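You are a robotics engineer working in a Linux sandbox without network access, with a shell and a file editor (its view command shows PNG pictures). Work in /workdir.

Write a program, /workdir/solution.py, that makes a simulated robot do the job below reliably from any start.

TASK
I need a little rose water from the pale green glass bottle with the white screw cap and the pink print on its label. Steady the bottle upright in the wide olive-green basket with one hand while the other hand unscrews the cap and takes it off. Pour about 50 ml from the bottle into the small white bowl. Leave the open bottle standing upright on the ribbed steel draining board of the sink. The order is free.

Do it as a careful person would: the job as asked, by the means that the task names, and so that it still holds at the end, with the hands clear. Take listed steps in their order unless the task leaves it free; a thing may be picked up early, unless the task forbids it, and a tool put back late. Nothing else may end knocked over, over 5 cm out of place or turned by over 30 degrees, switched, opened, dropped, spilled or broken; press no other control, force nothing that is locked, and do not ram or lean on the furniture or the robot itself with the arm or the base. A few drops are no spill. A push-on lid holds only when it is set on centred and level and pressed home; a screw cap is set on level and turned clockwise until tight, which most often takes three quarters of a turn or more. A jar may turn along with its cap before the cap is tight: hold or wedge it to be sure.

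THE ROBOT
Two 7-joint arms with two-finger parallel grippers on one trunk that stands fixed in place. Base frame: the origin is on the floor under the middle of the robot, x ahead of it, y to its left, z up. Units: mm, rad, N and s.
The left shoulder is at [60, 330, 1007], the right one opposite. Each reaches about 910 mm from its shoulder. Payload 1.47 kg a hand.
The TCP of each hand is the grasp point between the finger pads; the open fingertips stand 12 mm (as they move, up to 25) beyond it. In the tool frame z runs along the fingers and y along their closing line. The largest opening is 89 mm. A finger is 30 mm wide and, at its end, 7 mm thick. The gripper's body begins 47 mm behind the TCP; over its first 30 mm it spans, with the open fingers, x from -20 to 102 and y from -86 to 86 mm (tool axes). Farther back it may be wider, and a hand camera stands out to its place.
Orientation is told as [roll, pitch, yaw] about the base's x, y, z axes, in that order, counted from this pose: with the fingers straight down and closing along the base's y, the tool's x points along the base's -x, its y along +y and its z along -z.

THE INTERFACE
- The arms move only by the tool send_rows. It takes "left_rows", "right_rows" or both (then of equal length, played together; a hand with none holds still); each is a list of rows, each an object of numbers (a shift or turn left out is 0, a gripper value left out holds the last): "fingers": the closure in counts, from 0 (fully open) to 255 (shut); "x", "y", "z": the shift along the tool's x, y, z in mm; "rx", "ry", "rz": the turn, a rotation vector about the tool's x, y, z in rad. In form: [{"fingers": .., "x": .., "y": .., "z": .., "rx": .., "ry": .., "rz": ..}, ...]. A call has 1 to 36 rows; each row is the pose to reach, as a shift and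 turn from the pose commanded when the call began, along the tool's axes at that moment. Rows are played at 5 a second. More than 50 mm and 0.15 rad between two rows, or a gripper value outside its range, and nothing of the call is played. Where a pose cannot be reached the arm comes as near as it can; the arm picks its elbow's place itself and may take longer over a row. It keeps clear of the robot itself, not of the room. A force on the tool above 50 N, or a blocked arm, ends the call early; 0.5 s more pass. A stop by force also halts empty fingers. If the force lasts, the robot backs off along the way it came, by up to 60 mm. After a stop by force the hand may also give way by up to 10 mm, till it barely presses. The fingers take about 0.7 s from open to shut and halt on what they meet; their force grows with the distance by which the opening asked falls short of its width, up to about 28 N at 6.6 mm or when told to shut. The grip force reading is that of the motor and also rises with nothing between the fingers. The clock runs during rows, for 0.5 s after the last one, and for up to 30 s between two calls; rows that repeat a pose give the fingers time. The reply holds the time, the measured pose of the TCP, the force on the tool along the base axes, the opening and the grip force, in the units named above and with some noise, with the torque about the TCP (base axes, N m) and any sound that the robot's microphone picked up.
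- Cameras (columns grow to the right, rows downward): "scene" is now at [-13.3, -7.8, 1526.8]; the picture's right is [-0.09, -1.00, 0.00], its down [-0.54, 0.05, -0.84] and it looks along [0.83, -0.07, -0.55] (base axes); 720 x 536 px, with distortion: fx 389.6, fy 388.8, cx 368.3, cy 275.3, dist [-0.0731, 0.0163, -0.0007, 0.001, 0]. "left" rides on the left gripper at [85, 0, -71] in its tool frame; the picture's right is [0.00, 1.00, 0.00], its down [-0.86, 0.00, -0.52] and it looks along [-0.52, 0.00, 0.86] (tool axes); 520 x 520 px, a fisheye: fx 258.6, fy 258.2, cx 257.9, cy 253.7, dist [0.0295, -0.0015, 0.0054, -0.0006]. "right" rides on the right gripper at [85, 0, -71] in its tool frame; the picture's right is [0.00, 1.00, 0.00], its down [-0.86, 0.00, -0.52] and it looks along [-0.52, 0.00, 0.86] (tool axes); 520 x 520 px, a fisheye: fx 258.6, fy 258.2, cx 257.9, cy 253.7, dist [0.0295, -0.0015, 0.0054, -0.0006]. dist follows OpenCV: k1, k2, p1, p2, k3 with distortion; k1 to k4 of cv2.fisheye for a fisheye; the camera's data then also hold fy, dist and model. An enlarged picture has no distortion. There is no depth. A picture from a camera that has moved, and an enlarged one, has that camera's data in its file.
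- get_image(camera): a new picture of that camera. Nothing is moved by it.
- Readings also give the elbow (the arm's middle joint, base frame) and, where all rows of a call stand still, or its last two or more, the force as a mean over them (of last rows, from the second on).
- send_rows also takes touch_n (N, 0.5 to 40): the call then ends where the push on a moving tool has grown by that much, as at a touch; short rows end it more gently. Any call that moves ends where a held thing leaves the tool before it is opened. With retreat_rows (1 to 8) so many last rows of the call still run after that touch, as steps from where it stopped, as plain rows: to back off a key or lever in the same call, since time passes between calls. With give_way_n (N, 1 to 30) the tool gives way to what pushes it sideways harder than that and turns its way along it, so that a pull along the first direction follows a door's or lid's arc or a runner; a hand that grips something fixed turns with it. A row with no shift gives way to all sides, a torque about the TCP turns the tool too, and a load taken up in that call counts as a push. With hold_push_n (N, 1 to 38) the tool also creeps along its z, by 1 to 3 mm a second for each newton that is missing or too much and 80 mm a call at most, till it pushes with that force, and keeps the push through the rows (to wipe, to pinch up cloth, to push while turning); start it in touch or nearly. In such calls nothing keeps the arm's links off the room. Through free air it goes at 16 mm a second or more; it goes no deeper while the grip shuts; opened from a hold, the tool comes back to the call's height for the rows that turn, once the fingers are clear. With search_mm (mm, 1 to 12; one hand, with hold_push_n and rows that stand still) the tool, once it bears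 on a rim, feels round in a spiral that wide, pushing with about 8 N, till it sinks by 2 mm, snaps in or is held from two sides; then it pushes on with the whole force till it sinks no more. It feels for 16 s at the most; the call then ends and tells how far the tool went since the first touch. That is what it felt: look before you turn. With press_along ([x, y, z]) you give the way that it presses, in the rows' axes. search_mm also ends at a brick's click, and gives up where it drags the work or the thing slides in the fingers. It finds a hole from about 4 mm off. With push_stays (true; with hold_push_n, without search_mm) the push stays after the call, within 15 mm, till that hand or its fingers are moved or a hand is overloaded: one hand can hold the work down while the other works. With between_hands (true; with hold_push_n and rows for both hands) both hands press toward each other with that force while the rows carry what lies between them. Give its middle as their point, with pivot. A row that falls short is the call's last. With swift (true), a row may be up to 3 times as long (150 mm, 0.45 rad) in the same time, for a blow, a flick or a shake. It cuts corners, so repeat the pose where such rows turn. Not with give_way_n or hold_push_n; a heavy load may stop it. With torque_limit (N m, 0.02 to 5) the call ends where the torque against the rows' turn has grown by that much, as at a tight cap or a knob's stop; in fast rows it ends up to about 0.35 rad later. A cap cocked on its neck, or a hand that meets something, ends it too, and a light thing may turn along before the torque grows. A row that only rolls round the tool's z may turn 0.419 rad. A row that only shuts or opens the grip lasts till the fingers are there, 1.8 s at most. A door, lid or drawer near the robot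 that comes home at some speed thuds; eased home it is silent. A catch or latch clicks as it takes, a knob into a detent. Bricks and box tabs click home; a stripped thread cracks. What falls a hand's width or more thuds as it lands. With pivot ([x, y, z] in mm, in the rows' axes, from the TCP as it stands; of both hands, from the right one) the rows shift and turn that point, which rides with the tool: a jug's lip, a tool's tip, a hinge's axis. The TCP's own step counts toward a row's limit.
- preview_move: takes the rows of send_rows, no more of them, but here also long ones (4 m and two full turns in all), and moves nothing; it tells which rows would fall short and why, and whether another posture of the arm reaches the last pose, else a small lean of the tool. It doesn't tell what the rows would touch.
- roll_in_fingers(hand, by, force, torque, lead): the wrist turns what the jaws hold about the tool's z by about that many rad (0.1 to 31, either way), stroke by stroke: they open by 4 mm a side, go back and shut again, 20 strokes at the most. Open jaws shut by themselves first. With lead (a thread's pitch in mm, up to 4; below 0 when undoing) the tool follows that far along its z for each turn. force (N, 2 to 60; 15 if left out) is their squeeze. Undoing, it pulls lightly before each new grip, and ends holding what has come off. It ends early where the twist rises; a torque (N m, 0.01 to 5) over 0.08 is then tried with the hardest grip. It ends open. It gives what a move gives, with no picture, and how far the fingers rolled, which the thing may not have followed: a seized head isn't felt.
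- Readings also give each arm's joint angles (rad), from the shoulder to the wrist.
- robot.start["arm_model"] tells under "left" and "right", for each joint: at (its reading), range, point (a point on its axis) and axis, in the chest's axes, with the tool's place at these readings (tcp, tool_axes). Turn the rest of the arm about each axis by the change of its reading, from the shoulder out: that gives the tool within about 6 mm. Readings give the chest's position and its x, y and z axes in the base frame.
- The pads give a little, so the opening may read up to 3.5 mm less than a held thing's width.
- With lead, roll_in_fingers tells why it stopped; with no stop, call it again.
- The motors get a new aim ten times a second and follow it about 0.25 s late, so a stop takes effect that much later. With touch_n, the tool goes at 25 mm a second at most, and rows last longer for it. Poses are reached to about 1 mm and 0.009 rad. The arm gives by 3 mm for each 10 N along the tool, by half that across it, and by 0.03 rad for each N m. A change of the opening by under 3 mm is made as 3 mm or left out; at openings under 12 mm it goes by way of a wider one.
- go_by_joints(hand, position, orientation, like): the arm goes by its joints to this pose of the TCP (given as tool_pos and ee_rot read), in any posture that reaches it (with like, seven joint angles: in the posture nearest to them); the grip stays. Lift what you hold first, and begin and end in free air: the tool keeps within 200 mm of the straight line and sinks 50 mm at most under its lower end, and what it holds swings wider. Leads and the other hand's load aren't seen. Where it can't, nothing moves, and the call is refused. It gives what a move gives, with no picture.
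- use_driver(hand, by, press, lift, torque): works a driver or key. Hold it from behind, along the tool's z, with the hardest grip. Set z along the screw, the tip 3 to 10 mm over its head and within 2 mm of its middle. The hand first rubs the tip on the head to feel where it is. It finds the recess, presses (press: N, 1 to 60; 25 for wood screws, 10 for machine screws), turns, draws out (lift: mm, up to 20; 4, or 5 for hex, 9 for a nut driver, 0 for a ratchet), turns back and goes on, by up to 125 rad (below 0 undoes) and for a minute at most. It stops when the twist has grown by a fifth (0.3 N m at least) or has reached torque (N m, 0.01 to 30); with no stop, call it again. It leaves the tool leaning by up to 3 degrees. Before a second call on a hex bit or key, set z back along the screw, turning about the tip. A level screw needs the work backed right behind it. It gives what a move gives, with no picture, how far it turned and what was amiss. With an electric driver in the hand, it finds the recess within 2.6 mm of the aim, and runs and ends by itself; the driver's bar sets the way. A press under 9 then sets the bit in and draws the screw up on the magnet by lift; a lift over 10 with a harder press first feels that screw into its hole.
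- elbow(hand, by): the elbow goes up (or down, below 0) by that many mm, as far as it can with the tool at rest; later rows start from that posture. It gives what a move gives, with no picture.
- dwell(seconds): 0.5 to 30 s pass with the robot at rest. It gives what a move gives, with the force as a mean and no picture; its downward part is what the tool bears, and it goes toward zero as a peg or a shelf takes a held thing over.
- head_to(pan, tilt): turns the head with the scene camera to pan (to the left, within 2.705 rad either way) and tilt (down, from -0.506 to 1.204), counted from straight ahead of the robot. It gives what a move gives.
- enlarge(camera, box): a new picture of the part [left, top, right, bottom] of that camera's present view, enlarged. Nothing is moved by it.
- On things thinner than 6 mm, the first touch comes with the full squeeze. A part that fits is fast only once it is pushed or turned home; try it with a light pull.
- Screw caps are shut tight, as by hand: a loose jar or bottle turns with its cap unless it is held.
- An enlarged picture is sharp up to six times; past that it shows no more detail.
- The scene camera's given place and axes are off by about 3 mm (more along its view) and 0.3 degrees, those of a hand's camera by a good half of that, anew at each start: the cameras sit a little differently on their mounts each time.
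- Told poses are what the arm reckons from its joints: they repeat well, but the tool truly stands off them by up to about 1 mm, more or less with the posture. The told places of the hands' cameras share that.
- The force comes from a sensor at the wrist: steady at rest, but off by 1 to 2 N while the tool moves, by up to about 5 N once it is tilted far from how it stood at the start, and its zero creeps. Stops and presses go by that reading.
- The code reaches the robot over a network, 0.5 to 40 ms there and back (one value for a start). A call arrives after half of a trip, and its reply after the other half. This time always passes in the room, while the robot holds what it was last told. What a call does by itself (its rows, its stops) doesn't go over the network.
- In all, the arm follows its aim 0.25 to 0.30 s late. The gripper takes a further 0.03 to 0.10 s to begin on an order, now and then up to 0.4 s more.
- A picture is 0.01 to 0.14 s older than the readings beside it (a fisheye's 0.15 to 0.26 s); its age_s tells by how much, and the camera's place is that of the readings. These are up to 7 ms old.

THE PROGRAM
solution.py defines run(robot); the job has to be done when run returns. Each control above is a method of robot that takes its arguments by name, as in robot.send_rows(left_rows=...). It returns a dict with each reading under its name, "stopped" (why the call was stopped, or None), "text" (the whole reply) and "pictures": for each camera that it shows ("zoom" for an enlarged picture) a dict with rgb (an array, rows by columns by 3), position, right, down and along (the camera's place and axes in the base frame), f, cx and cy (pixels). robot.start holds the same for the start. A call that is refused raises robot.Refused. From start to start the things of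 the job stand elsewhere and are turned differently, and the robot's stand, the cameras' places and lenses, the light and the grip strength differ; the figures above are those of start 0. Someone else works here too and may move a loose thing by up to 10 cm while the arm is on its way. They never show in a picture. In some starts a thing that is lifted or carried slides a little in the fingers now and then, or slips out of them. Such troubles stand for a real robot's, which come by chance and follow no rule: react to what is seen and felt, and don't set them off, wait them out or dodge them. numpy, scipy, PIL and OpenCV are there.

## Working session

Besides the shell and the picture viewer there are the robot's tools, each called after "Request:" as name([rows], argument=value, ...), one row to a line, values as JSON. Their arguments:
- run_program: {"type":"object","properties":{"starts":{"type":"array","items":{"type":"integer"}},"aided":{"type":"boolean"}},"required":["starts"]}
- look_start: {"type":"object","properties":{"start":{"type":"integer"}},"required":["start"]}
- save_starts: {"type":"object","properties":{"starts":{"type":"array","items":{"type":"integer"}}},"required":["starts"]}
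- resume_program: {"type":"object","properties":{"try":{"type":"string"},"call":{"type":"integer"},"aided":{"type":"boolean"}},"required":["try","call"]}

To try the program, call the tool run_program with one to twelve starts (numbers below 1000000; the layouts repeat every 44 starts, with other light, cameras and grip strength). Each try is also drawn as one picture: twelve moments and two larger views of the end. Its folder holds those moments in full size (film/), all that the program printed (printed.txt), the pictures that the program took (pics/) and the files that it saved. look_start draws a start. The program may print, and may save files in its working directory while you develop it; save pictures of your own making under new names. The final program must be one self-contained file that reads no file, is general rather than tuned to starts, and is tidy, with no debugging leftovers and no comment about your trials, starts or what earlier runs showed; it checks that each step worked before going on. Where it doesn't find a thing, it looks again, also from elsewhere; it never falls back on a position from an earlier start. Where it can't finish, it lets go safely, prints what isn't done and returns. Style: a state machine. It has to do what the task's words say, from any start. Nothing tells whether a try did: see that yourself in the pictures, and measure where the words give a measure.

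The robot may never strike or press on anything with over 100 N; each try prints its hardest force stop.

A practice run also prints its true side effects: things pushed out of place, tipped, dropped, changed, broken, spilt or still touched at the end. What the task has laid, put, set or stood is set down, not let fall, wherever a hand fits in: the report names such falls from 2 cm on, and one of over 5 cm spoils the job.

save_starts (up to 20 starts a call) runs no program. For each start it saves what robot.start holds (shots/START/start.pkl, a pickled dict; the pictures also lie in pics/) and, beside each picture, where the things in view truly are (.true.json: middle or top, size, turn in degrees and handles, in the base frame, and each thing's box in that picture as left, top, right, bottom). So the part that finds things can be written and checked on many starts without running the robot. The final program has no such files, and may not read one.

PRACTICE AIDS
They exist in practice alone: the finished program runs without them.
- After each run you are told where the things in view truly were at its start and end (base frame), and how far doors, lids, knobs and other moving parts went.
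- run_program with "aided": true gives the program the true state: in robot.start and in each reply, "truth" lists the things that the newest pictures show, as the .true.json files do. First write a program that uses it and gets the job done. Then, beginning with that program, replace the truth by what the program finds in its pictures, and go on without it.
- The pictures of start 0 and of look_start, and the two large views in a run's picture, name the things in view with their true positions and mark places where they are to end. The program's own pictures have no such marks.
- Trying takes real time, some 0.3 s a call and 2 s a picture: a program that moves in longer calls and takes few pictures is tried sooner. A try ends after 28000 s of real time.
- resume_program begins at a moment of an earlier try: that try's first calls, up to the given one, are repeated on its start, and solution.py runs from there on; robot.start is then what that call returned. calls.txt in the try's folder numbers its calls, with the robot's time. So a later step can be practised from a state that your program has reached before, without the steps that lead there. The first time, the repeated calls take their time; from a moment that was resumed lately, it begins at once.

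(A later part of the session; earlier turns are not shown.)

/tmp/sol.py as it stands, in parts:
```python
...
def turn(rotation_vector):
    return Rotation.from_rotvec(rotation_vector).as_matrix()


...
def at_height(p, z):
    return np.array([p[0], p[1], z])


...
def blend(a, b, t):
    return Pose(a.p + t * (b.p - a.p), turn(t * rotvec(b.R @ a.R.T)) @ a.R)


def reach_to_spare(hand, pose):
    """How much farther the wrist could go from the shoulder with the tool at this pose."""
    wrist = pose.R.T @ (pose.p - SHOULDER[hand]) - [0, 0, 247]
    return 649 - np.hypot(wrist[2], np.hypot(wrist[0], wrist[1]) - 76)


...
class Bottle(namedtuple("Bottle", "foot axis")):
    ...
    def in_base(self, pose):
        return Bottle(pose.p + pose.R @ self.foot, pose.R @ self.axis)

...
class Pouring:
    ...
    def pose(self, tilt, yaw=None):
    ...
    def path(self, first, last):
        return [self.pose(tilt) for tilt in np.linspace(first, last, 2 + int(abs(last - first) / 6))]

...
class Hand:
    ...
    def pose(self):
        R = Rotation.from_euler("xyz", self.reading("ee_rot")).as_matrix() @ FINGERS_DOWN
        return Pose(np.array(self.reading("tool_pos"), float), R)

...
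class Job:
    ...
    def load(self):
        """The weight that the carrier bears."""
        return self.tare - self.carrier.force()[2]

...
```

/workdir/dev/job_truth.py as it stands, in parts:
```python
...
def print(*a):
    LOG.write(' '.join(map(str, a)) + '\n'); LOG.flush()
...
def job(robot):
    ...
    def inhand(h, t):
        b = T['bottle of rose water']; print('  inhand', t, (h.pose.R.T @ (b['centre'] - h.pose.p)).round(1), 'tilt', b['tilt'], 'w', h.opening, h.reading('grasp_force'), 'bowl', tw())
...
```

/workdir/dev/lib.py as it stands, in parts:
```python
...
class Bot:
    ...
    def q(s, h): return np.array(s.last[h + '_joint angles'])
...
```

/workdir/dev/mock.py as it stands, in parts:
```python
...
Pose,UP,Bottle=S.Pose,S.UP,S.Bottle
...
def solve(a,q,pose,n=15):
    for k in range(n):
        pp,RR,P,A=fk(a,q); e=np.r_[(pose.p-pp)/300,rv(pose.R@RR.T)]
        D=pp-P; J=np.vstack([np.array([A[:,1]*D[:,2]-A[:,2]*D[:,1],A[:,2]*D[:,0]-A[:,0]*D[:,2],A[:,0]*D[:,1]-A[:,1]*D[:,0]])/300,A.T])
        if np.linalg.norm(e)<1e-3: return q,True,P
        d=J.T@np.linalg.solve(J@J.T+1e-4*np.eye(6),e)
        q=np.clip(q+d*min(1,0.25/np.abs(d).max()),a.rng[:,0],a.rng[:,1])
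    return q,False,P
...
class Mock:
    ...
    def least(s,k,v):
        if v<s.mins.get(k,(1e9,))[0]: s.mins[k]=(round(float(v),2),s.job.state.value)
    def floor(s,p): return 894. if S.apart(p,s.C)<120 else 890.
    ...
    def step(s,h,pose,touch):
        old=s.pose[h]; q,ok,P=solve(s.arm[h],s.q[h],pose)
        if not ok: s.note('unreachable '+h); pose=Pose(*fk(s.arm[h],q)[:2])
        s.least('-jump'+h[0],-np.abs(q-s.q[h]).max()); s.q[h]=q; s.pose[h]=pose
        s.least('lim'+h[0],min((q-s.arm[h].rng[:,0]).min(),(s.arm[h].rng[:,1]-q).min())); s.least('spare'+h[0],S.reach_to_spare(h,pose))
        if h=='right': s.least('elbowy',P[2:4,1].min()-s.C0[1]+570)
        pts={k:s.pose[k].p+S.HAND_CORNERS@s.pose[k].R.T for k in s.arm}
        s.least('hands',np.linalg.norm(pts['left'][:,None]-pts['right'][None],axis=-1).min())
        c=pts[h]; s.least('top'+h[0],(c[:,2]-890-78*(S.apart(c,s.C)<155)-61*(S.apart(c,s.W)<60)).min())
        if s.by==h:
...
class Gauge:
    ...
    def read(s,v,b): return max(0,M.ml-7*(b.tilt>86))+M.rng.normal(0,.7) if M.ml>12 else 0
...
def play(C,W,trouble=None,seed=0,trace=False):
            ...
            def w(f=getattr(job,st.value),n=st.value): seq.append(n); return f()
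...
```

```bash
cd /workdir; cat > /tmp/m24.py <<'EOF'
import sys; sys.path.insert(0,'dev')
import mock; from mock import *
np.set_printoptions(precision=2,suppress=True,linewidth=200)
L=np.load('dev/layouts.npy'); print(L[24], L[19], L[25])
def tr(m):
    s=m.job.state.value
    if s!=tr.s or (m.t>150): print(round(m.t),s,m.pose['right'].p,m.q['right'],round(S.reach_to_spare('right',m.pose['right'])))
    tr.s=s
tr.s=''
mock.play(L[24,1:3],L[24,3:5],tr)
EOF
python3 /tmp/m24.py | uniq; python3 - <<'EOF'
import numpy as np
np.set_printoptions(precision=2,suppress=True,linewidth=200)
for r in ['017_start24','018_start19','018_start25','019_start28','019_start9']:
    try:
        E=np.load('/workdir/runs/%s/E.npy'%r); print(r,len(E)); print(E[-12::3,[0,1,2,3,7,8,9,10,11,12,13]]); print(E[:,7:14].min(0),E[:,7:14].max(0))
    except Exception as e: print(r,e)
EOF
```

```text
[ 24. 810. -10. 705. 238.] [  19.  710. -110.  602.  160.] [ 25. 810. -10. 707. 311.]
9 survey [ 570. -350. 1150.] [ 1.79  1.08 -2.19  2.4   1.78  0.86 -1.16] 338
11 grasp [ 570. -350. 1150.] [ 1.79  1.08 -2.19  2.4   1.78  0.86 -1.16] 338
23 unscrew [ 570. -350. 1150.] [ 1.79  1.08 -2.19  2.4   1.78  0.86 -1.16] 338
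78 lay_cap [ 806.51  -15.86 1198.47] [ 0.62  0.92 -1.03  0.7   1.61  1.12 -1.01] 12
88 lift [ 757.04 -348.39 1164.47] [ 1.05  0.53 -1.39  1.67  1.45  0.64 -1.13] 150
94 aim [ 609.2  -131.37 1174.75] [ 2.26  0.51 -2.1   2.17  2.02  0.57 -1.72] 285
100 tip [ 713.37   23.16 1165.85] [ 1.09  0.64 -1.12  1.33  1.56  1.05 -1.32] 84
108 pour [ 713.37   23.16 1165.85] [ 1.09  0.64 -1.12  1.33  1.56  1.05 -1.32] 84
131 tip_back [ 713.37   23.16 1165.85] [ 1.09  0.64 -1.12  1.33  1.56  1.05 -1.32] 84
138 to_basket [ 609.2  -131.37 1174.75] [ 1.99 -0.8  -1.1   2.17  1.11 -0.61 -1.7 ] 285
150 to_basket [ 609.2  -131.37 1174.75] [ 1.99 -0.8  -1.1   2.17  1.11 -0.61 -1.7 ] 285
151 release [ 609.2  -131.37 1174.75] [ 1.99 -0.8  -1.1   2.17  1.11 -0.61 -1.7 ] 285
154 grasp [ 609.2  -131.37 1174.75] [ 1.99 -0.8  -1.1   2.17  1.11 -0.61 -1.7 ] 285
155 grasp [ 593.93 -131.92 1174.75] [ 1.95 -0.82 -1.05  2.22  1.13 -0.63 -1.7 ] 298
157 grasp [ 669.23  -87.43 1102.98] [ 2.36 -0.94 -1.45  2.07  0.76 -0.7  -1.55] 241
158 grasp [ 669.23  -87.43 1102.98] [ 2.36 -0.94 -1.45  2.07  0.76 -0.7  -1.55] 241
159 grasp [ 730.59  -50.31 1044.84] [ 2.62 -1.09 -1.66  1.84  0.59 -0.69 -1.56] 180
164 grasp [ 788.49   -9.41 1006.69] [ 2.87 -1.19 -1.8   1.5   0.55 -0.58 -1.59] 111
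164 lift [ 788.49   -9.41 1006.69] [ 2.87 -1.19 -1.8   1.5   0.55 -0.58 -1.59] 111
165 lift [ 788.49   -9.41 1006.69] [ 2.87 -1.19 -1.8   1.5   0.55 -0.58 -1.59] 111
167 lift [ 805.53  -55.76 1135.69] [ 3.05 -0.7  -2.3   1.31  1.21 -0.25 -1.67] 100
168 lift [ 805.53  -55.76 1135.69] [ 3.05 -0.7  -2.3   1.31  1.21 -0.25 -1.67] 100
168 to_board [ 805.53  -55.76 1135.69] [ 3.05 -0.7  -2.3   1.31  1.21 -0.25 -1.67] 100
171 to_board [ 752.25 -217.96 1135.3 ] [ 2.35 -0.81 -1.62  1.83  0.81 -0.69 -1.49] 192
t 173 calls 170 pics 70 ml 49 bottle [ 15.99 -39.86 132.82] cap [  38.84 -321.34   -1.87] {'unreachable right@lift': 167, 'unreachable right@to_board': 169} ["Stopped at the step 'to_board': the right hand did not get to [ 756. -262. 1135.]: it is out of reach.", 'NOT DONE: standing the bottle on the draining board.']
017_start24 [Errno 2] No such file or directory: '/workdir/runs/017_start24/E.npy'
018_start19 147
[[ 197.9     3.    -92.9  1178.      2.      1.03   -2.02    2.47    2.28    0.98   -1.61]
 [ 204.5   125.9   -69.   1133.9     1.52    1.11   -1.5     2.03    2.63    0.88   -1.69]
 [ 209.4   114.9   -88.1  1171.1     1.56    0.99   -1.65    1.95    2.36    0.83   -1.53]
 [ 217.6   173.   -116.2  1180.      1.3     0.94   -1.58    2.29    2.57    1.01   -1.87]]
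[ 0.75 -0.4  -2.47  1.38 -0.07  0.82 -2.4 ] [ 2.22  1.42 -0.16  2.63  2.63  2.15  0.1 ]
018_start25 168
[[ 224.7   101.1  -171.1  1254.9     1.65    0.54   -1.47    1.96    2.3     0.58   -1.89]
 [ 231.3   219.9  -114.1  1134.9     1.11    1.04   -1.11    1.39    2.51    0.58   -1.73]
 [ 236.2   214.8  -132.1  1167.      1.1     0.92   -1.13    1.31    2.2     0.52   -1.49]
 [ 245.    209.1  -134.1  1175.      1.13    0.91   -1.28    1.82    2.63    0.63   -1.88]]
[ 0.66 -0.16 -2.2   0.73  0.01  0.47 -2.4 ] [2.28 1.33 0.03 2.4  2.63 2.12 0.27]
019_start28 80
[[ 138.9    42.9  -145.   1239.3     1.94    0.7    -1.84    2.23    2.29    0.75   -1.8 ]
 [ 145.6   169.    -97.   1157.1     1.33    0.99   -1.29    1.75    2.58    0.73   -1.79]
 [ 150.1   158.   -120.   1193.9     1.36    0.84   -1.36    1.67    2.29    0.65   -1.6 ]
 [ 159.1   183.3  -134.   1194.      1.24    0.85   -1.42    2.07    2.61    0.79   -1.93]]
[ 0.74 -0.2  -2.35  1.13 -0.03  0.65 -2.55] [ 2.3   1.37 -0.14  2.44  2.61  1.94  0.23]
019_start9 86
[[ 144.8    88.   -148.9  1242.1     1.71    0.66   -1.69    2.11    2.32    0.7    -1.83]
 [ 151.4   217.   -115.   1140.      1.13    1.04   -1.22    1.58    2.57    0.66   -1.76]
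 [ 155.9   205.9  -134.1  1176.8     1.14    0.9    -1.27    1.5     2.28    0.6    -1.55]
 [ 164.8   239.2  -165.1  1178.      0.95    0.9    -1.29    1.88    2.56    0.84   -1.9 ]]
[ 0.5  -0.5  -2.25  0.94 -0.25  0.59 -2.41] [ 2.17  1.35 -0.49  2.4   2.58  2.01  0.32]
```

```bash
cd /workdir; python3 - <<'EOF'
import numpy as np,glob
np.set_printoptions(precision=2,suppress=True,linewidth=200)
for r in sorted(glob.glob('runs/01[89]*')):
    E=np.load(r+'/E.npy'); E=E[E[:,0]>12]; print(r,E[:,7:14].min(0),E[:,7:14].max(0),'elbow y',E[:,2].min())
E=np.load('runs/018_start25/E.npy')
p=None
for e in E:
    if p is None or np.abs(e[7:14]-p).max()>0.15: print(e[[0,1,2,3,7,8,9,10,11,12,13]]); p=e[7:14]
EOF
```

```text
runs/018_start1 [ 0.49  0.57 -2.26  0.95  1.14  0.56 -1.92] [ 2.2   1.35 -1.12  2.4   2.56  1.32  0.33] elbow y -242.0
runs/018_start19 [ 0.75  0.64 -2.47  1.52  1.22  0.82 -1.87] [ 2.22  1.42 -1.24  2.63  2.63  1.38  0.1 ] elbow y -195.9
runs/018_start25 [ 0.66  0.54 -2.2   0.73  1.17  0.47 -1.89] [ 2.28  1.33 -1.11  2.4   2.63  1.2   0.27] elbow y -216.0
runs/019_start10 [ 0.6   0.5  -2.24  0.8   1.08  0.54 -1.93] [ 2.28  1.35 -1.1   2.4   2.53  1.32  0.38] elbow y -232.0
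runs/019_start11 [ 0.64  0.68 -2.39  0.99  1.19  0.65 -1.99] [ 2.28  1.38 -1.18  2.49  2.58  1.36  0.19] elbow y -212.1
runs/019_start12 [ 0.76  0.7  -2.33  1.17  1.17  0.64 -1.94] [ 2.3   1.38 -1.21  2.45  2.63  1.36  0.23] elbow y -192.9
runs/019_start13 [ 0.86  0.68 -2.29  1.02  1.16  0.6  -1.84] [ 2.34  1.38 -1.22  2.4   2.58  1.35  0.28] elbow y -191.8
runs/019_start2 [ 0.77  0.71 -2.35  0.95  1.19  0.64 -1.93] [ 2.3   1.38 -1.21  2.44  2.61  1.36  0.23] elbow y -192.0
runs/019_start28 [ 0.76  0.68 -2.35  1.13  1.16  0.65 -1.93] [ 2.3   1.37 -1.2   2.44  2.61  1.36  0.23] elbow y -194.9
runs/019_start3 [ 0.9   0.7  -2.45  1.09  1.22  0.74 -1.92] [ 2.35  1.41 -1.3   2.58  2.63  1.4   0.12] elbow y -176.0
runs/019_start5 [ 0.9   0.7  -2.44  1.43  1.23  0.77 -1.87] [ 2.31  1.41 -1.29  2.58  2.62  1.4   0.13] elbow y -175.1
runs/019_start6 [ 1.03  0.73 -2.38  1.3   1.2   0.7  -1.83] [ 2.37  1.4  -1.32  2.53  2.69  1.39  0.18] elbow y -169.9
runs/019_start7 [ 0.75  0.69 -2.35  0.94  1.17  0.62 -1.96] [ 2.32  1.38 -1.2   2.45  2.62  1.36  0.24] elbow y -194.1
runs/019_start8 [ 0.75  0.67 -2.35  1.08  1.17  0.63 -1.96] [ 2.32  1.37 -1.2   2.45  2.62  1.36  0.23] elbow y -193.0
runs/019_start9 [ 0.5   0.63 -2.25  0.94  1.12  0.59 -1.9 ] [ 2.17  1.35 -1.11  2.4   2.58  1.33  0.32] elbow y -239.0
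[   4.8    62.1  -326.   1305.      0.71   -0.16    0.03    1.19    0.01    2.12   -2.4 ]
[   8.3    48.    -84.   1174.      1.79    1.07   -2.2     2.4     1.77    0.86   -1.16]
[  23.9   138.1  -100.1  1180.      1.46    0.99   -1.83    1.5     1.62    0.97   -0.73]
[  25.9   183.1   -76.   1102.      1.3     1.3    -1.91    1.19    1.28    0.94    0.16]
[  29.4   239.9  -107.9  1090.      1.07    1.33   -1.84    0.93    1.32    0.91    0.24]
[  33.6   273.   -183.   1154.      0.8     1.     -1.33    0.93    1.9     1.19   -1.13]
[  39.8   236.2  -107.   1094.1     1.08    1.31   -1.79    0.95    1.26    0.86    0.23]
[  43.7   271.1  -184.   1157.8     0.8     0.98   -1.28    0.94    1.86    1.17   -1.16]
[  50.    237.2  -109.2  1097.9     1.08    1.29   -1.77    0.94    1.22    0.87    0.25]
[  53.9   272.1  -187.9  1159.9     0.79    0.97   -1.25    0.92    1.81    1.16   -1.14]
[  60.8   238.   -110.9  1102.      1.07    1.27   -1.73    0.93    1.18    0.86    0.27]
[  64.5   272.1  -190.   1161.      0.78    0.95   -1.21    0.92    1.79    1.14   -1.13]
[  69.9   235.1  -109.1  1102.9     1.09    1.26   -1.71    0.95    1.17    0.84    0.25]
[  74.4   271.2  -194.   1167.1     0.76    0.92   -1.14    0.93    1.74    1.11   -1.15]
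[  77.9   286.1  -216.   1163.      0.66    0.93   -1.13    0.73    1.7     1.16   -1.02]
[  82.2   300.1  -192.2  1117.1     0.7     1.11   -1.13    1.42    2.16    0.67   -1.44]
[  88.9   206.9  -192.   1226.2     1.02    0.72   -1.52    1.62    1.62    0.82   -1.13]
[ 105.2   209.9  -145.8  1187.1     1.09    0.84   -1.17    1.15    1.87    1.02   -1.31]
[ 204.6     1.1  -194.1  1265.2     2.28    0.6    -2.17    2.22    2.      0.64   -1.66]
[ 224.7   101.1  -171.1  1254.9     1.65    0.54   -1.47    1.96    2.3     0.58   -1.89]
[ 226.4   161.9  -124.1  1195.9     1.33    0.81   -1.23    1.73    2.46    0.64   -1.84]
[ 230.3   220.1  -114.1  1134.      1.11    1.04   -1.11    1.39    2.51    0.58   -1.73]
[ 235.2   214.   -132.   1166.9     1.1     0.92   -1.13    1.31    2.19    0.52   -1.48]
[ 240.6   201.9  -141.   1187.9     1.14    0.86   -1.3     1.8     2.54    0.59   -1.83]
[ 249.4    76.9  -182.1  1265.      1.8     0.55   -1.87    2.12    2.21    0.47   -1.78]
```

```bash
cd /workdir; python3 - <<'EOF'
s=open('dev/mock.py').read()
s=s.replace("old=s.pose[h]; q,ok,P=solve(s.arm[h],s.q[h],pose)","old=s.pose[h]; q=s.q[h]\n        for t in (.25,.5,.75,1): q,ok,P=solve(s.arm[h],q,S.blend(old,pose,t))\n        s.least('q2'+h[0],q[1])")
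open('dev/mock.py','w').write(s)
EOF
python3 dev/mock.py | grep -v '{} \[\]'
```

```text
    survey grasp unscrew lay_cap lift aim tip pour tip_back to_basket release grasp lift to_board release check
9 t 179 calls 175 pics 78 ml 49 bottle [ -44.5 -250.1    0. ] cap [  38.9 -321.3   -1.9] {'held unseen right@to_basket': 134} []
19 t 179 calls 175 pics 78 ml 49 bottle [ -44.5 -250.1    0. ] cap [  38.9 -321.2   -1.9] {'held unseen right@to_basket': 134} []
25 t 185 calls 181 pics 78 ml 49 bottle [ -44.5 -250.1    0. ] cap [  38.8 -321.3   -1.9] {'held unseen right@to_basket': 140} []
{'q2l': (0.39, 'grasp', 9), '-jumpl': (-0.28, 'release', 6), 'liml': (0.34, 'pour', 19), 'sparel': (16.16, 'tip', 28), 'hands': (13.7, 'unscrew', 29), 'topl': (1.7, 'release', 31), '-gripoff': (-3.22, 'grasp', 6), 'q2r': (0.65, 'lift', 9), '-jumpr': (-0.27, 'unscrew', 29), 'limr': (0.32, 'to_board', 26), 'sparer': (12.45, 'unscrew', 25), 'elbowy': (366.18, 'unscrew', 25), 'topr': (2.48, 'lay_cap', 25), 'bottler': (44.55, 'tip_back', 10), 'overrim': (13.37, 'tip_back', 6), 'overbowl': (26.99, 'pour', 31), '-lipoff': (-12.35, 'pour', 7), 'bottlel': (190.09, 'lift', 6)}
```

```bash
cd /workdir; cat > dev/mock2.py <<'EOF'
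import sys; sys.path.insert(0,'dev')
import mock; from mock import *
L=np.load('dev/layouts.npy')
def once(state,f,nth=1,cond=lambda m:True):
    seen=[0]
    def t(m):
        if m.job.state.value==state and m.job.visits[m.job.state]>=nth and not seen[0] and cond(m): seen[0]=1; f(m)
    return t
def slide(d,lean=0):
    def f(m):
        fo,a=m.inhand; c=fo+112*a; a=S.turn([0,np.radians(lean),0])@a; m.inhand=Bottle(c-(112+d)*a,a); m.b=m.inhand.in_base(m.pose[m.by])
    return f
def slip(m):
    h=m.by; m.by=None; m.w[h]=0; m.b=Bottle(S.at_height(m.b.foot,m.floor(m.b.foot)),UP)
def mv(what,d):
    def f(m):
        if what=='b': m.b=Bottle(m.b.foot+d,UP)
        if what=='W': m.W=m.W+d
        if what=='C': m.C=m.C+d; m.b=Bottle(m.b.foot+d,UP) if m.by is None else m.b
    return f
up=lambda m:m.b.foot[2]>1000
cases={'slideL':lambda:once('lift',slide(42),1,up),'slideR':lambda:once('lift',slide(42),2,up),'slipL':lambda:once('lift',slip,1),'slipR':lambda:once('lift',slip,2),
 'slide aim':lambda:once('aim',slide(25)),'lean tip':lambda:once('tip',slide(10,9)),'slide board':lambda:once('to_board',slide(30)),'slide basket':lambda:once('to_basket',slide(30,-9)),
 'bottle moved':lambda:once('grasp',mv('b',np.array([60,-70,0]))),'bottle moved late':lambda:once('grasp',mv('b',np.array([-60,50,0])),1,lambda m:m.pose['left'].p[2]<1060),
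 'bottle moved R':lambda:once('grasp',mv('b',np.array([60,70,0])),2),
 'basket moved':lambda:once('grasp',mv('C',np.array([60,-70,0]))),'bowl moved':lambda:once('unscrew',mv('W',np.array([70,70,0]))),'bowl moved late':lambda:once('tip',mv('W',np.array([-60,70,0]))),
 'basket moved late':lambda:once('pour',mv('C',np.array([60,-70,0]))),'slip board':lambda:once('to_board',slip),'slip tip':lambda:once('tip',slip)}
for n,c in cases.items():
    if len(sys.argv)>1 and not any(a in n for a in sys.argv[1:]): continue
    print('==',n)
    for i in (0,19,25):
        m=mock.play(L[i,1:3],L[i,3:5],c(),trace=i==0)
        bad={k:v for k,v in m.mins.items() if k in('overrim','overbowl','hands','bottler','bottlel','topl','topr') and v[0]<1}
        if bad: print('    BAD',bad)
EOF
python3 dev/mock2.py
```

```text
== slideL
t 203 calls 194 pics 88 ml 47 bottle [ -41.  -249.5    0. ] cap [  38.9 -321.2   -1.9] {} []
    survey grasp unscrew lay_cap lift to_basket release grasp lift aim tip pour tip_back to_basket release grasp lift to_board release check
    BAD {'topl': (0.01, 'to_basket')}
t 202 calls 196 pics 90 ml 47 bottle [ -40.9 -249.5    0. ] cap [  38.9 -321.2   -1.9] {'held unseen right@to_basket': 157} []
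    BAD {'topl': (-0.04, 'to_basket')}
t 208 calls 200 pics 88 ml 47 bottle [ -41.  -249.5    0. ] cap [  38.8 -321.3   -1.9] {} []
    BAD {'topl': (0.01, 'to_basket')}
== slideR
t 205 calls 200 pics 91 ml 49 bottle [ -41.8 -249.6    0. ] cap [  38.9 -321.2   -1.9] {} []
    survey grasp unscrew lay_cap lift aim tip pour tip_back to_basket release grasp lift to_basket release grasp lift to_board release check
t 205 calls 202 pics 93 ml 49 bottle [ -41.9 -249.6    0. ] cap [  38.9 -321.2   -1.9] {'held unseen right@to_basket': 134} []
t 211 calls 208 pics 93 ml 49 bottle [ -41.8 -249.6    0. ] cap [  38.8 -321.3   -1.9] {'held unseen right@to_basket': 140} []
== slipL
t 193 calls 181 pics 78 ml 47 bottle [ -46.7 -250.5    0. ] cap [  38.9 -321.2   -1.9] {} []
    survey grasp unscrew lay_cap lift release grasp lift aim tip pour tip_back to_basket release grasp lift to_board release check
t 193 calls 183 pics 80 ml 47 bottle [ -46.7 -250.5    0. ] cap [  38.9 -321.2   -1.9] {'held unseen right@to_basket': 147} []
t 198 calls 186 pics 78 ml 47 bottle [ -46.6 -250.5    0. ] cap [  38.8 -321.3   -1.9] {} []
== slipR
t 196 calls 187 pics 81 ml 49 bottle [ -43.7 -249.9    0. ] cap [  38.9 -321.2   -1.9] {} []
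    survey grasp unscrew lay_cap lift aim tip pour tip_back to_basket release grasp lift release grasp lift to_board release check
t 195 calls 189 pics 83 ml 49 bottle [ -43.7 -249.9    0. ] cap [  38.9 -321.2   -1.9] {'held unseen right@to_basket': 134} []
t 202 calls 195 pics 83 ml 49 bottle [ -43.6 -249.9    0. ] cap [  38.8 -321.3   -1.9] {'held unseen right@to_basket': 140} []
== slide aim
t 226 calls 208 pics 95 ml 50 bottle [ -46.2 -250.4    0. ] cap [  38.9 -321.2   -1.9] {} []
    survey grasp unscrew lay_cap lift aim tip tip_back to_basket release grasp lift aim tip pour tip_back to_basket release grasp lift to_board release check
t 224 calls 210 pics 97 ml 50 bottle [ -46.3 -250.4    0. ] cap [  38.9 -321.2   -1.9] {'held unseen right@to_basket': 106} []
t 231 calls 214 pics 95 ml 50 bottle [ -46.3 -250.4    0. ] cap [  38.8 -321.3   -1.9] {} []
== lean tip
t 180 calls 173 pics 76 ml 49 bottle [ -44.5 -250.1    0. ] cap [  38.9 -321.2   -1.9] {} []
    survey grasp unscrew lay_cap lift aim tip pour tip_back to_basket release grasp lift to_board release check
t 180 calls 175 pics 78 ml 49 bottle [ -44.5 -250.1    0. ] cap [  38.9 -321.2   -1.9] {'held unseen right@to_basket': 135} []
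t 185 calls 179 pics 76 ml 49 bottle [ -44.5 -250.1    0. ] cap [  38.8 -321.3   -1.9] {} []
== slide board
t 179 calls 174 pics 76 ml 49 bottle [ -44.5 -250.1    0. ] cap [  38.9 -321.2   -1.9] {} []
    survey grasp unscrew lay_cap lift aim tip pour tip_back to_basket release grasp lift to_board release check
t 179 calls 176 pics 78 ml 49 bottle [ -44.5 -250.1    0. ] cap [  38.9 -321.2   -1.9] {'held unseen right@to_basket': 134} []
t 185 calls 182 pics 78 ml 49 bottle [ -44.5 -250.1    0. ] cap [  38.8 -321.3   -1.9] {'held unseen right@to_basket': 140} []
== slide basket
t 180 calls 173 pics 76 ml 49 bottle [ -44.5 -250.1    0. ] cap [  38.9 -321.2   -1.9] {} []
    survey grasp unscrew lay_cap lift aim tip pour tip_back to_basket release grasp lift to_board release check
t 179 calls 173 pics 76 ml 49 bottle [ -44.5 -250.1    0. ] cap [  38.9 -321.2   -1.9] {} []
t 185 calls 179 pics 76 ml 49 bottle [ -44.5 -250.1    0. ] cap [  38.8 -321.3   -1.9] {} []
== bottle moved
t 184 calls 181 pics 81 ml 54 bottle [ -42.2 -249.7    0. ] cap [  39.6 -319.5   -1.9] {'held unseen right@to_basket': 137} []
    survey grasp grasp unscrew lay_cap lift aim tip pour tip_back to_basket release grasp lift to_board release check
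t 183 calls 180 pics 80 ml 54 bottle [ -42.1 -249.7    0. ] cap [  39.3 -319.5   -1.9] {'held unseen right@to_basket': 137} []
t 125 calls 106 pics 20 ml 163 bottle [-199.8   -6.5   57. ] cap [  39.4 -319.4   -1.7] {'unreachable left@grasp': 24, 'unreachable left@lift': 117, 'unreachable left@aim': 120, 'RAMMED@aim': 121} ["Stopped at the step 'aim': the left hand did not get to [ 610.  228. 1138.]: force.", 'NOT DONE: pouring about 50 ml into the bowl.', 'NOT DONE: standing the bottle on the draining board.']
    BAD {'topl': (-361.7, 'aim'), 'overrim': (-9.65, 'aim')}
== bottle moved late
t 186 calls 176 pics 78 ml 47 bottle [ -46.7 -250.5    0. ] cap [  41.5 -322.8   -1.9] {} []
    survey grasp grasp unscrew lay_cap lift aim tip pour tip_back to_basket release grasp lift to_board release check
t 184 calls 175 pics 78 ml 47 bottle [ -46.7 -250.5    0. ] cap [  41.6 -322.8   -1.9] {} []
t 186 calls 176 pics 78 ml 47 bottle [ -46.7 -250.5    0. ] cap [  41.3 -322.8   -1.9] {} []
== bottle moved R
t 184 calls 177 pics 78 ml 49 bottle [ -42.3 -249.7    0. ] cap [  38.9 -321.2   -1.9] {} []
    survey grasp unscrew lay_cap lift aim tip pour tip_back to_basket release grasp grasp lift to_board release check
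t 183 calls 179 pics 80 ml 49 bottle [ -42.3 -249.7    0. ] cap [  38.9 -321.2   -1.9] {'held unseen right@to_basket': 134} []
t 189 calls 185 pics 80 ml 49 bottle [ -42.4 -249.7    0. ] cap [  38.8 -321.3   -1.9] {'held unseen right@to_basket': 140} []
== basket moved
t 183 calls 181 pics 81 ml 54 bottle [ -58.1 -285.7    0. ] cap [  39.6 -319.5   -1.9] {'held unseen right@to_basket': 137} []
    survey grasp grasp unscrew lay_cap lift aim tip pour tip_back to_basket release grasp lift to_board release check
t 183 calls 180 pics 80 ml 54 bottle [ -58.2 -285.7    0. ] cap [  39.3 -319.5   -1.9] {'held unseen right@to_basket': 137} []
t 125 calls 106 pics 20 ml 163 bottle [-199.8   -6.5   57. ] cap [  39.4 -319.4   -1.7] {'unreachable left@grasp': 24, 'unreachable left@lift': 117, 'unreachable left@aim': 120, 'RAMMED@aim': 121} ["Stopped at the step 'aim': the left hand did not get to [ 610.  228. 1138.]: force.", 'NOT DONE: pouring about 50 ml into the bowl.', 'NOT DONE: standing the bottle on the draining board.']
    BAD {'topl': (-361.7, 'aim')}
== bowl moved
t 189 calls 182 pics 80 ml 54 bottle [ -42.2 -249.7    0. ] cap [  38.9 -321.2   -1.9] {} []
    survey grasp unscrew lay_cap lift aim aim tip pour tip_back to_basket release grasp lift to_board release check
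t 188 calls 181 pics 79 ml 54 bottle [ -42.1 -249.7    0. ] cap [  38.9 -321.2   -1.9] {} []
t 193 calls 188 pics 80 ml 54 bottle [ -42.2 -249.7    0. ] cap [  38.8 -321.3   -1.9] {} []
== bowl moved late
t 199 calls 182 pics 82 ml 47 bottle [ -46.7 -250.5    0. ] cap [  38.9 -321.2   -1.9] {'held unseen right@to_basket': 153} []
    survey grasp unscrew lay_cap lift aim tip tip_back aim tip pour tip_back to_basket release grasp lift to_board release check
t 196 calls 181 pics 81 ml 47 bottle [ -46.7 -250.5    0. ] cap [  38.9 -321.2   -1.9] {'held unseen right@to_basket': 151} []
t 203 calls 187 pics 81 ml 47 bottle [ -46.7 -250.5    0. ] cap [  38.8 -321.3   -1.9] {'held unseen right@to_basket': 157} []
== basket moved late
t 181 calls 173 pics 76 ml 49 bottle [ -60.5 -282.1    0. ] cap [  38.9 -321.2   -1.9] {} []
    survey grasp unscrew lay_cap lift aim tip pour tip_back to_basket release grasp lift to_board release check
t 180 calls 175 pics 78 ml 49 bottle [ -60.5 -282.1    0. ] cap [  38.9 -321.2   -1.9] {'held unseen right@to_basket': 134} []
t 186 calls 181 pics 78 ml 49 bottle [ -60.5 -282.1    0. ] cap [  38.8 -321.3   -1.9] {'held unseen right@to_basket': 140} []
== slip board
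t 482 calls 504 pics 310 ml 49 bottle [-15.8   4.1   4. ] cap [  38.9 -321.2   -1.9] {} ["Stopped at the step 'to_board': it was tried too often.", 'NOT DONE: standing the bottle on the draining board.']
    survey grasp unscrew lay_cap lift aim tip pour tip_back to_basket release grasp lift to_board to_board to_board to_board to_board to_board to_board to_board to_board to_board release
    BAD {'topr': (-4.2, 'to_board')}
t 481 calls 506 pics 312 ml 49 bottle [-15.4   4.3   4. ] cap [  38.9 -321.2   -1.9] {'held unseen right@to_basket': 134} ["Stopped at the step 'to_board': it was tried too often.", 'NOT DONE: standing the bottle on the draining board.']
    BAD {'topr': (-4.21, 'to_board'), 'bottler': (0.32, 'to_board')}
t 487 calls 512 pics 312 ml 49 bottle [-16.1   3.9   4. ] cap [  38.8 -321.3   -1.9] {'held unseen right@to_basket': 140} ["Stopped at the step 'to_board': it was tried too often.", 'NOT DONE: standing the bottle on the draining board.']
    BAD {'topr': (-4.21, 'to_board')}
== slip tip
t 103 calls 71 pics 20 ml 0 bottle [-130.1  232.     0. ] cap [  38.9 -321.2   -1.9] {} ["Stopped at the step 'tip': the bottle is not in the fingers.", 'NOT DONE: pouring about 50 ml into the bowl.', 'NOT DONE: standing the bottle on the draining board.']
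    survey grasp unscrew lay_cap lift aim tip release
    BAD {'bottlel': (-22.23, 'tip')}
t 102 calls 71 pics 20 ml 0 bottle [-205.1  182.1    0. ] cap [  38.9 -321.2   -1.9] {} ["Stopped at the step 'tip': the bottle is not in the fingers.", 'NOT DONE: pouring about 50 ml into the bowl.', 'NOT DONE: standing the bottle on the draining board.']
    BAD {'bottlel': (-22.25, 'tip')}
t 108 calls 77 pics 20 ml 0 bottle [-200.1  233.1    0. ] cap [  38.8 -321.3   -1.9] {} ["Stopped at the step 'tip': the bottle is not in the fingers.", 'NOT DONE: pouring about 50 ml into the bowl.', 'NOT DONE: standing the bottle on the draining board.']
    BAD {'bottlel': (-22.48, 'tip')}
```

```bash
cd /workdir; df -h . | tail -1; du -sh runs; ls runs/019_start10 | head -8; ls runs/019_start10/pics | head; ls runs/019_start10/pics | wc -l; cat runs/019_start10/pics/$(ls runs/019_start10/pics | grep json | tail -1); head -c 600 runs/019_start10/calls.txt
```

```text
/dev/vda        252G  2.8G   79G   4% /
1.2G	runs
E.npy
H.pkl
a0_left.pkl
a0_right.pkl
a0_scene.pkl
a0_scene_z2.pkl
a0_scene_z3.pkl
a0_scene_z4.pkl
000_left.json
000_left.png
000_right.json
000_right.png
000_scene.json
000_scene.png
005_scene.json
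005_scene.png
006_zoom.json
006_zoom.png
104
{"position": [762.2, -83.5, 1108.0], "right": [0.4703, -0.8825, -0.0017], "down": [-0.6263, -0.3325, -0.705], "along": [0.6217, 0.3327, -0.7092], "f": 258.6, "cx": 257.9, "cy": 253.7, "fy": 258.2, "dist": [0.0295, -0.0015, 0.0054, -0.0006], "model": "fisheye", "age_s": 0.241}1 4.4 s go_by_joints
2 7.9 s go_by_joints
3 9.0 s head_to
4 9.0 s get_image
5 9.0 s enlarge
6 9.1 s enlarge
7 9.1 s enlarge
8 9.2 s get_image
9 9.2 s get_image
10 12.6 s send_rows
11 12.7 s get_image
12 14.4 s send_rows
13 14.4 s get_image
14 18.3 s send_rows
15 18.4 s get_image
16 19.4 s dwell
17 21.5 s send_rows
18 21.5 s get_image
19 24.3 s send_rows
20 24.3 s get_image
21 24.4 s get_image
22 26.5 s send_rows
23 26.6 s get_image
24 30.0 s send_rows
25 30.0 s get_image
26 31.2 s send_rows
27 34.1 s send_rows
28 35.4 s send_rows
29 36.2 s send_rows
30 37.1 s send_rows
31 39.6 s send_rows
32 4
```

```bash
cd /workdir; tail -22 runs/019_start13/log.txt | cut -c1-260; echo; tail -22 runs/019_start10/log.txt | cut -c1-260; cat dev/hist.py
```

```text
[ 0.88 -0.17 -3.79] [0.40138027 0.97199314 4.02085758]
{'name': 'bottle of rose water', 'centre': [758.0, -7.0, 1018.0], 'size': [68.0, 68.0, 248.0], 'yaw': -86.0, 'tilt': 0, 'foot_top_z': [894.0, 1142.0]}
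g 150 [758.  -7. 894.]
g 75 [758.  -7. 894.]
gripped 139.0 r [ 755.3   -9.2 1006.7] F [-0.4, -1.6, -0.9] w 67.3 27.9 q [1.3, 1.0, -1.2, 1.6, 2.6, 0.7, -1.8] elbow [172.1, -92.1, 1146.0]
   stop 141.1 stopped in row 8 (right hand): the held thing left the tool; the commanded pose is now the
weight [-0.11  0.11 -1.01]
   stop 147.7 stopped in row 16 (right hand): the force on the tool passed its limit at 55 N (the readin
   text ['stops so far: 1, the hardest at 55 N']
   stop 149.0 stopped in row 5 (right hand): the force on the tool passed its limit at 60 N (the reading
   text ['stops so far: 2, the hardest at 60 N']
Traceback (most recent call last):
  File "solution.py", line 297, in run
    try: job(robot)
         ~~~^^^^^^^
  File "solution.py", line 421, in job
    Rt.go(shifted(down, 0, 104), shifted(down, 0, 30), step=25); view('right', 'h0'); view('scene', 'h0'); inhand(Rt, 'over board')
    ~~~~~^^^^^^^^^^^^^^^^^^^^^^^^^^^^^^^^^^^^^^^^^^^^^^^^^^^^^^
  File "solution.py", line 271, in go
    raise Failed(f"the {self.name} hand did not get to {stations[-1].p.round()}")
<run_path>.Failed: the right hand did not get to [ 727. -261. 1033.]


  inhand 60 [11.7 -0.1  0. ] tilt 61 w 66.8 28.2 bowl [832. 250. 920.]
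  inhand over basket [ 9.1 -0.6  0.9] tilt 0 w 66.0 25.6 bowl [832. 250. 920.]
weight [-0.19 -0.14 -8.72]
   stop 135.1 stopped in row 13 (left hand): the force on the tool changed by as much as was asked; the 
down 135.1 l [ 804.2  -56.4 1009.7] F [-0.1, -0.9, -2.7] w 66.0 25.9 q [0.1, 1.0, 0.7, 1.3, 0.2, -0.3, -0.8] elbow [322.9, 272.9, 1134.1]
[-0.45 -0.25 -3.76] [-0.52440079 -0.35261931  3.4402326 ]
{'name': 'bottle of rose water', 'centre': [807.0, -58.0, 1018.0], 'size': [68.0, 68.0, 248.0], 'yaw': -85.0, 'tilt': 0, 'foot_top_z': [894.0, 1142.0]}
g 150 [807. -58. 894.]
g 75 [807. -58. 894.]
gripped 150.4 r [ 804.1  -59.9 1008.3] F [1.6, 0.6, 0.4] w 66.8 28.0 q [1.1, 1.0, -1.1, 1.5, 2.5, 0.6, -1.8] elbow [215.8, -120.1, 1147.9]
weight [ 0.02  0.06 -8.6 ]
Traceback (most recent call last):
  File "solution.py", line 297, in run
    try: job(robot)
         ~~~^^^^^^^
  File "solution.py", line 421, in job
    Rt.go(shifted(down, 0, 104), shifted(down, 0, 30), step=25); view('right', 'h0'); view('scene', 'h0'); inhand(Rt, 'over board')
    ~~~~~^^^^^^^^^^^^^^^^^^^^^^^^^^^^^^^^^^^^^^^^^^^^^^^^^^^^^^
  File "solution.py", line 271, in go
    raise Failed(f"the {self.name} hand did not get to {stations[-1].p.round()}")
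<run_path>.Failed: the right hand did not get to [ 777. -311. 1034.]

import sys,pickle,numpy as np
sys.path.insert(0,'/workdir/dev')
from lib import from_rpy
H=pickle.load(open(sys.argv[1]+'/H.pkl','rb')); a,b=int(sys.argv[2]),int(sys.argv[3]); h=sys.argv[4]
for i,e in list(enumerate(H))[a:b]:
    r=e['r']
    if h+'_tool_pos' not in r: continue
    bt=e['truth'].get('bottle of rose water'); p=np.array(r[h+'_tool_pos']); R=from_rpy(r[h+'_ee_rot'])
    extra={k:v for k,v in r.items() if not k.startswith(('left_','right_','chest','head','time_s','left j','right j')) and v}
    print(i,e['t'],e['control'],e['tag'],p.round(),'F',r[h+'_contact_force'],'T',r[h+'_wrist_torque'],'w',r[h+'_grip_width'],r[h+'_grasp_force'],bt and (bt[:2],(R.T@(bt[0]-p)).round()),e['truth'].get('herb basket',[0])[0],str(extra)[:150])
```

```bash
cd /workdir; python3 dev/hist.py runs/019_start13 -12 1000 right | cut -c1-330; echo; python3 dev/hist.py runs/019_start10 -8 1000 right | cut -c1-330; cat runs/019_start13/printed.txt | tail -5;  ls runs/019_start13 | grep -v pkl
```

```text
101 132.4 send_rows g150 [ 693.  -48. 1044.] F [-0.7, -1.6, -1.4] T [0.17, -0.22, 0.15] w 88.7 0.1 (([758.0, -7.0, 1018.0], 0), array([-7.,  0., 81.])) [760.0, -10.0, 929.0] {}
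103 136.3 send_rows g75 [ 754.   -9. 1006.] F [-0.7, -1.3, -1.3] T [0.13, -0.2, 0.12] w 88.7 0.1 (([758.0, -7.0, 1018.0], 0), array([12.,  0.,  1.])) [760.0, -10.0, 929.0] {}
105 137.3 dwell g0 [ 754.   -9. 1006.] F [-0.7, -1.5, -1.2] T [0.14, -0.19, 0.15] w 88.7 0.0 (([758.0, -7.0, 1018.0], 0), array([12.,  0.,  1.])) [760.0, -10.0, 929.0] {}
106 139.0 send_rows g0 [ 755.   -9. 1007.] F [-0.4, -1.6, -0.9] T [0.07, -0.01, 0.16] w 67.3 27.9 (([758.0, -8.0, 1018.0], 0), array([12.,  0.,  0.])) [760.0, -10.0, 929.0] {}
108 141.1 send_rows ggrip [ 754.   -9. 1106.] F [-0.8, -1.4, -1.6] T [0.08, -0.28, 0.18] w 40.5 28.1 (([757.0, -7.0, 1018.0], 0), array([-85.,  -0.,  24.])) [760.0, -10.0, 929.0] {'stopped': 'stopped in row 8 (right hand): the held thing left the tool; the commanded pose is now the measured one', 'stopped in row 8 (right hand)'
109 143.1 send_rows ggrip [ 756.   -8. 1106.] F [-0.9, -1.5, -2.1] T [0.16, -0.23, 0.18] w 40.5 27.3 (([758.0, -6.0, 1018.0], 1), array([-85.,  -1.,  24.])) [760.0, -10.0, 929.0] {}
110 144.1 dwell ggrip [ 756.   -8. 1106.] F [-0.8, -1.3, -2.6] T [0.17, -0.23, 0.17] w 40.5 27.4 (([758.0, -6.0, 1018.0], 1), array([-85.,  -1.,  24.])) [760.0, -10.0, 929.0] {}
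111 147.7 send_rows ggrip [ 728. -266. 1104.] F [-2.2, 1.2, 2.1] T [0.58, -0.01, 0.24] w 40.8 27.6 (([741.0, -245.0, 1019.0], 18), array([-81., -12.,  33.])) [773.0, -148.0, 929.0] {'stopped': 'stopped in row 16 (right hand): the force on the tool passed its limit at 55 N (the readings are from after the stop); the commanded pos
112 149.0 send_rows ggrip [ 731. -269. 1097.] F [0.1, 0.4, -2.3] T [0.55, -0.37, 0.24] w 44.5 27.8 (([742.0, -249.0, 1019.0], 20), array([-76., -11.,  27.])) [773.0, -149.0, 929.0] {'stopped': 'stopped in row 5 (right hand): the force on the tool passed its limit at 60 N (the readings are from after the stop); the commanded pose

124 148.7 dwell g0 [ 804.  -60. 1008.] F [-0.1, 0.0, 0.3] T [-0.01, 0.03, 0.02] w 88.8 0.1 (([807.0, -58.0, 1018.0], 0), array([10., -1.,  1.])) [810.0, -60.0, 929.0] {}
125 150.4 send_rows g0 [ 804.  -60. 1008.] F [1.6, 0.6, 0.4] T [-0.03, -0.06, 0.0] w 66.8 28.0 (([807.0, -58.0, 1018.0], 0), array([10., -0.,  1.])) [810.0, -60.0, 929.0] {}
127 152.6 send_rows ggrip [ 805.  -60. 1108.] F [-0.1, -0.1, -8.3] T [-0.02, 0.05, 0.02] w 66.8 28.2 (([808.0, -58.0, 1076.0], 0), array([-30.,  -0.,  11.])) [810.0, -60.0, 929.0] {}
128 153.6 dwell ggrip [ 805.  -60. 1107.] F [0.0, 0.2, -8.5] T [-0.01, 0.03, -0.01] w 66.8 28.4 (([808.0, -58.0, 1075.0], 0), array([-30.,   0.,  12.])) [810.0, -60.0, 929.0] {}
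129 157.4 send_rows ggrip [ 779. -311. 1049.] F [-1.6, 1.7, 12.6] T [-0.04, 0.11, 0.04] w 66.8 28.2 (([782.0, -311.0, 1018.0], 0), array([-30.,   0.,  11.])) [787.0, -247.0, 929.0] {}
130 158.2 send_rows ggrip [ 778. -311. 1049.] F [2.4, 2.1, 29.9] T [0.15, -0.09, -0.12] w 66.8 27.1 (([782.0, -311.0, 1018.0], 0), array([-30.,   0.,  10.])) [787.0, -247.0, 929.0] {}
FAILED Failed('the right hand did not get to [ 727. -261. 1033.]')
E.npy
calls.txt
film
film.png
log.txt
pics
printed.txt
solution.py
```

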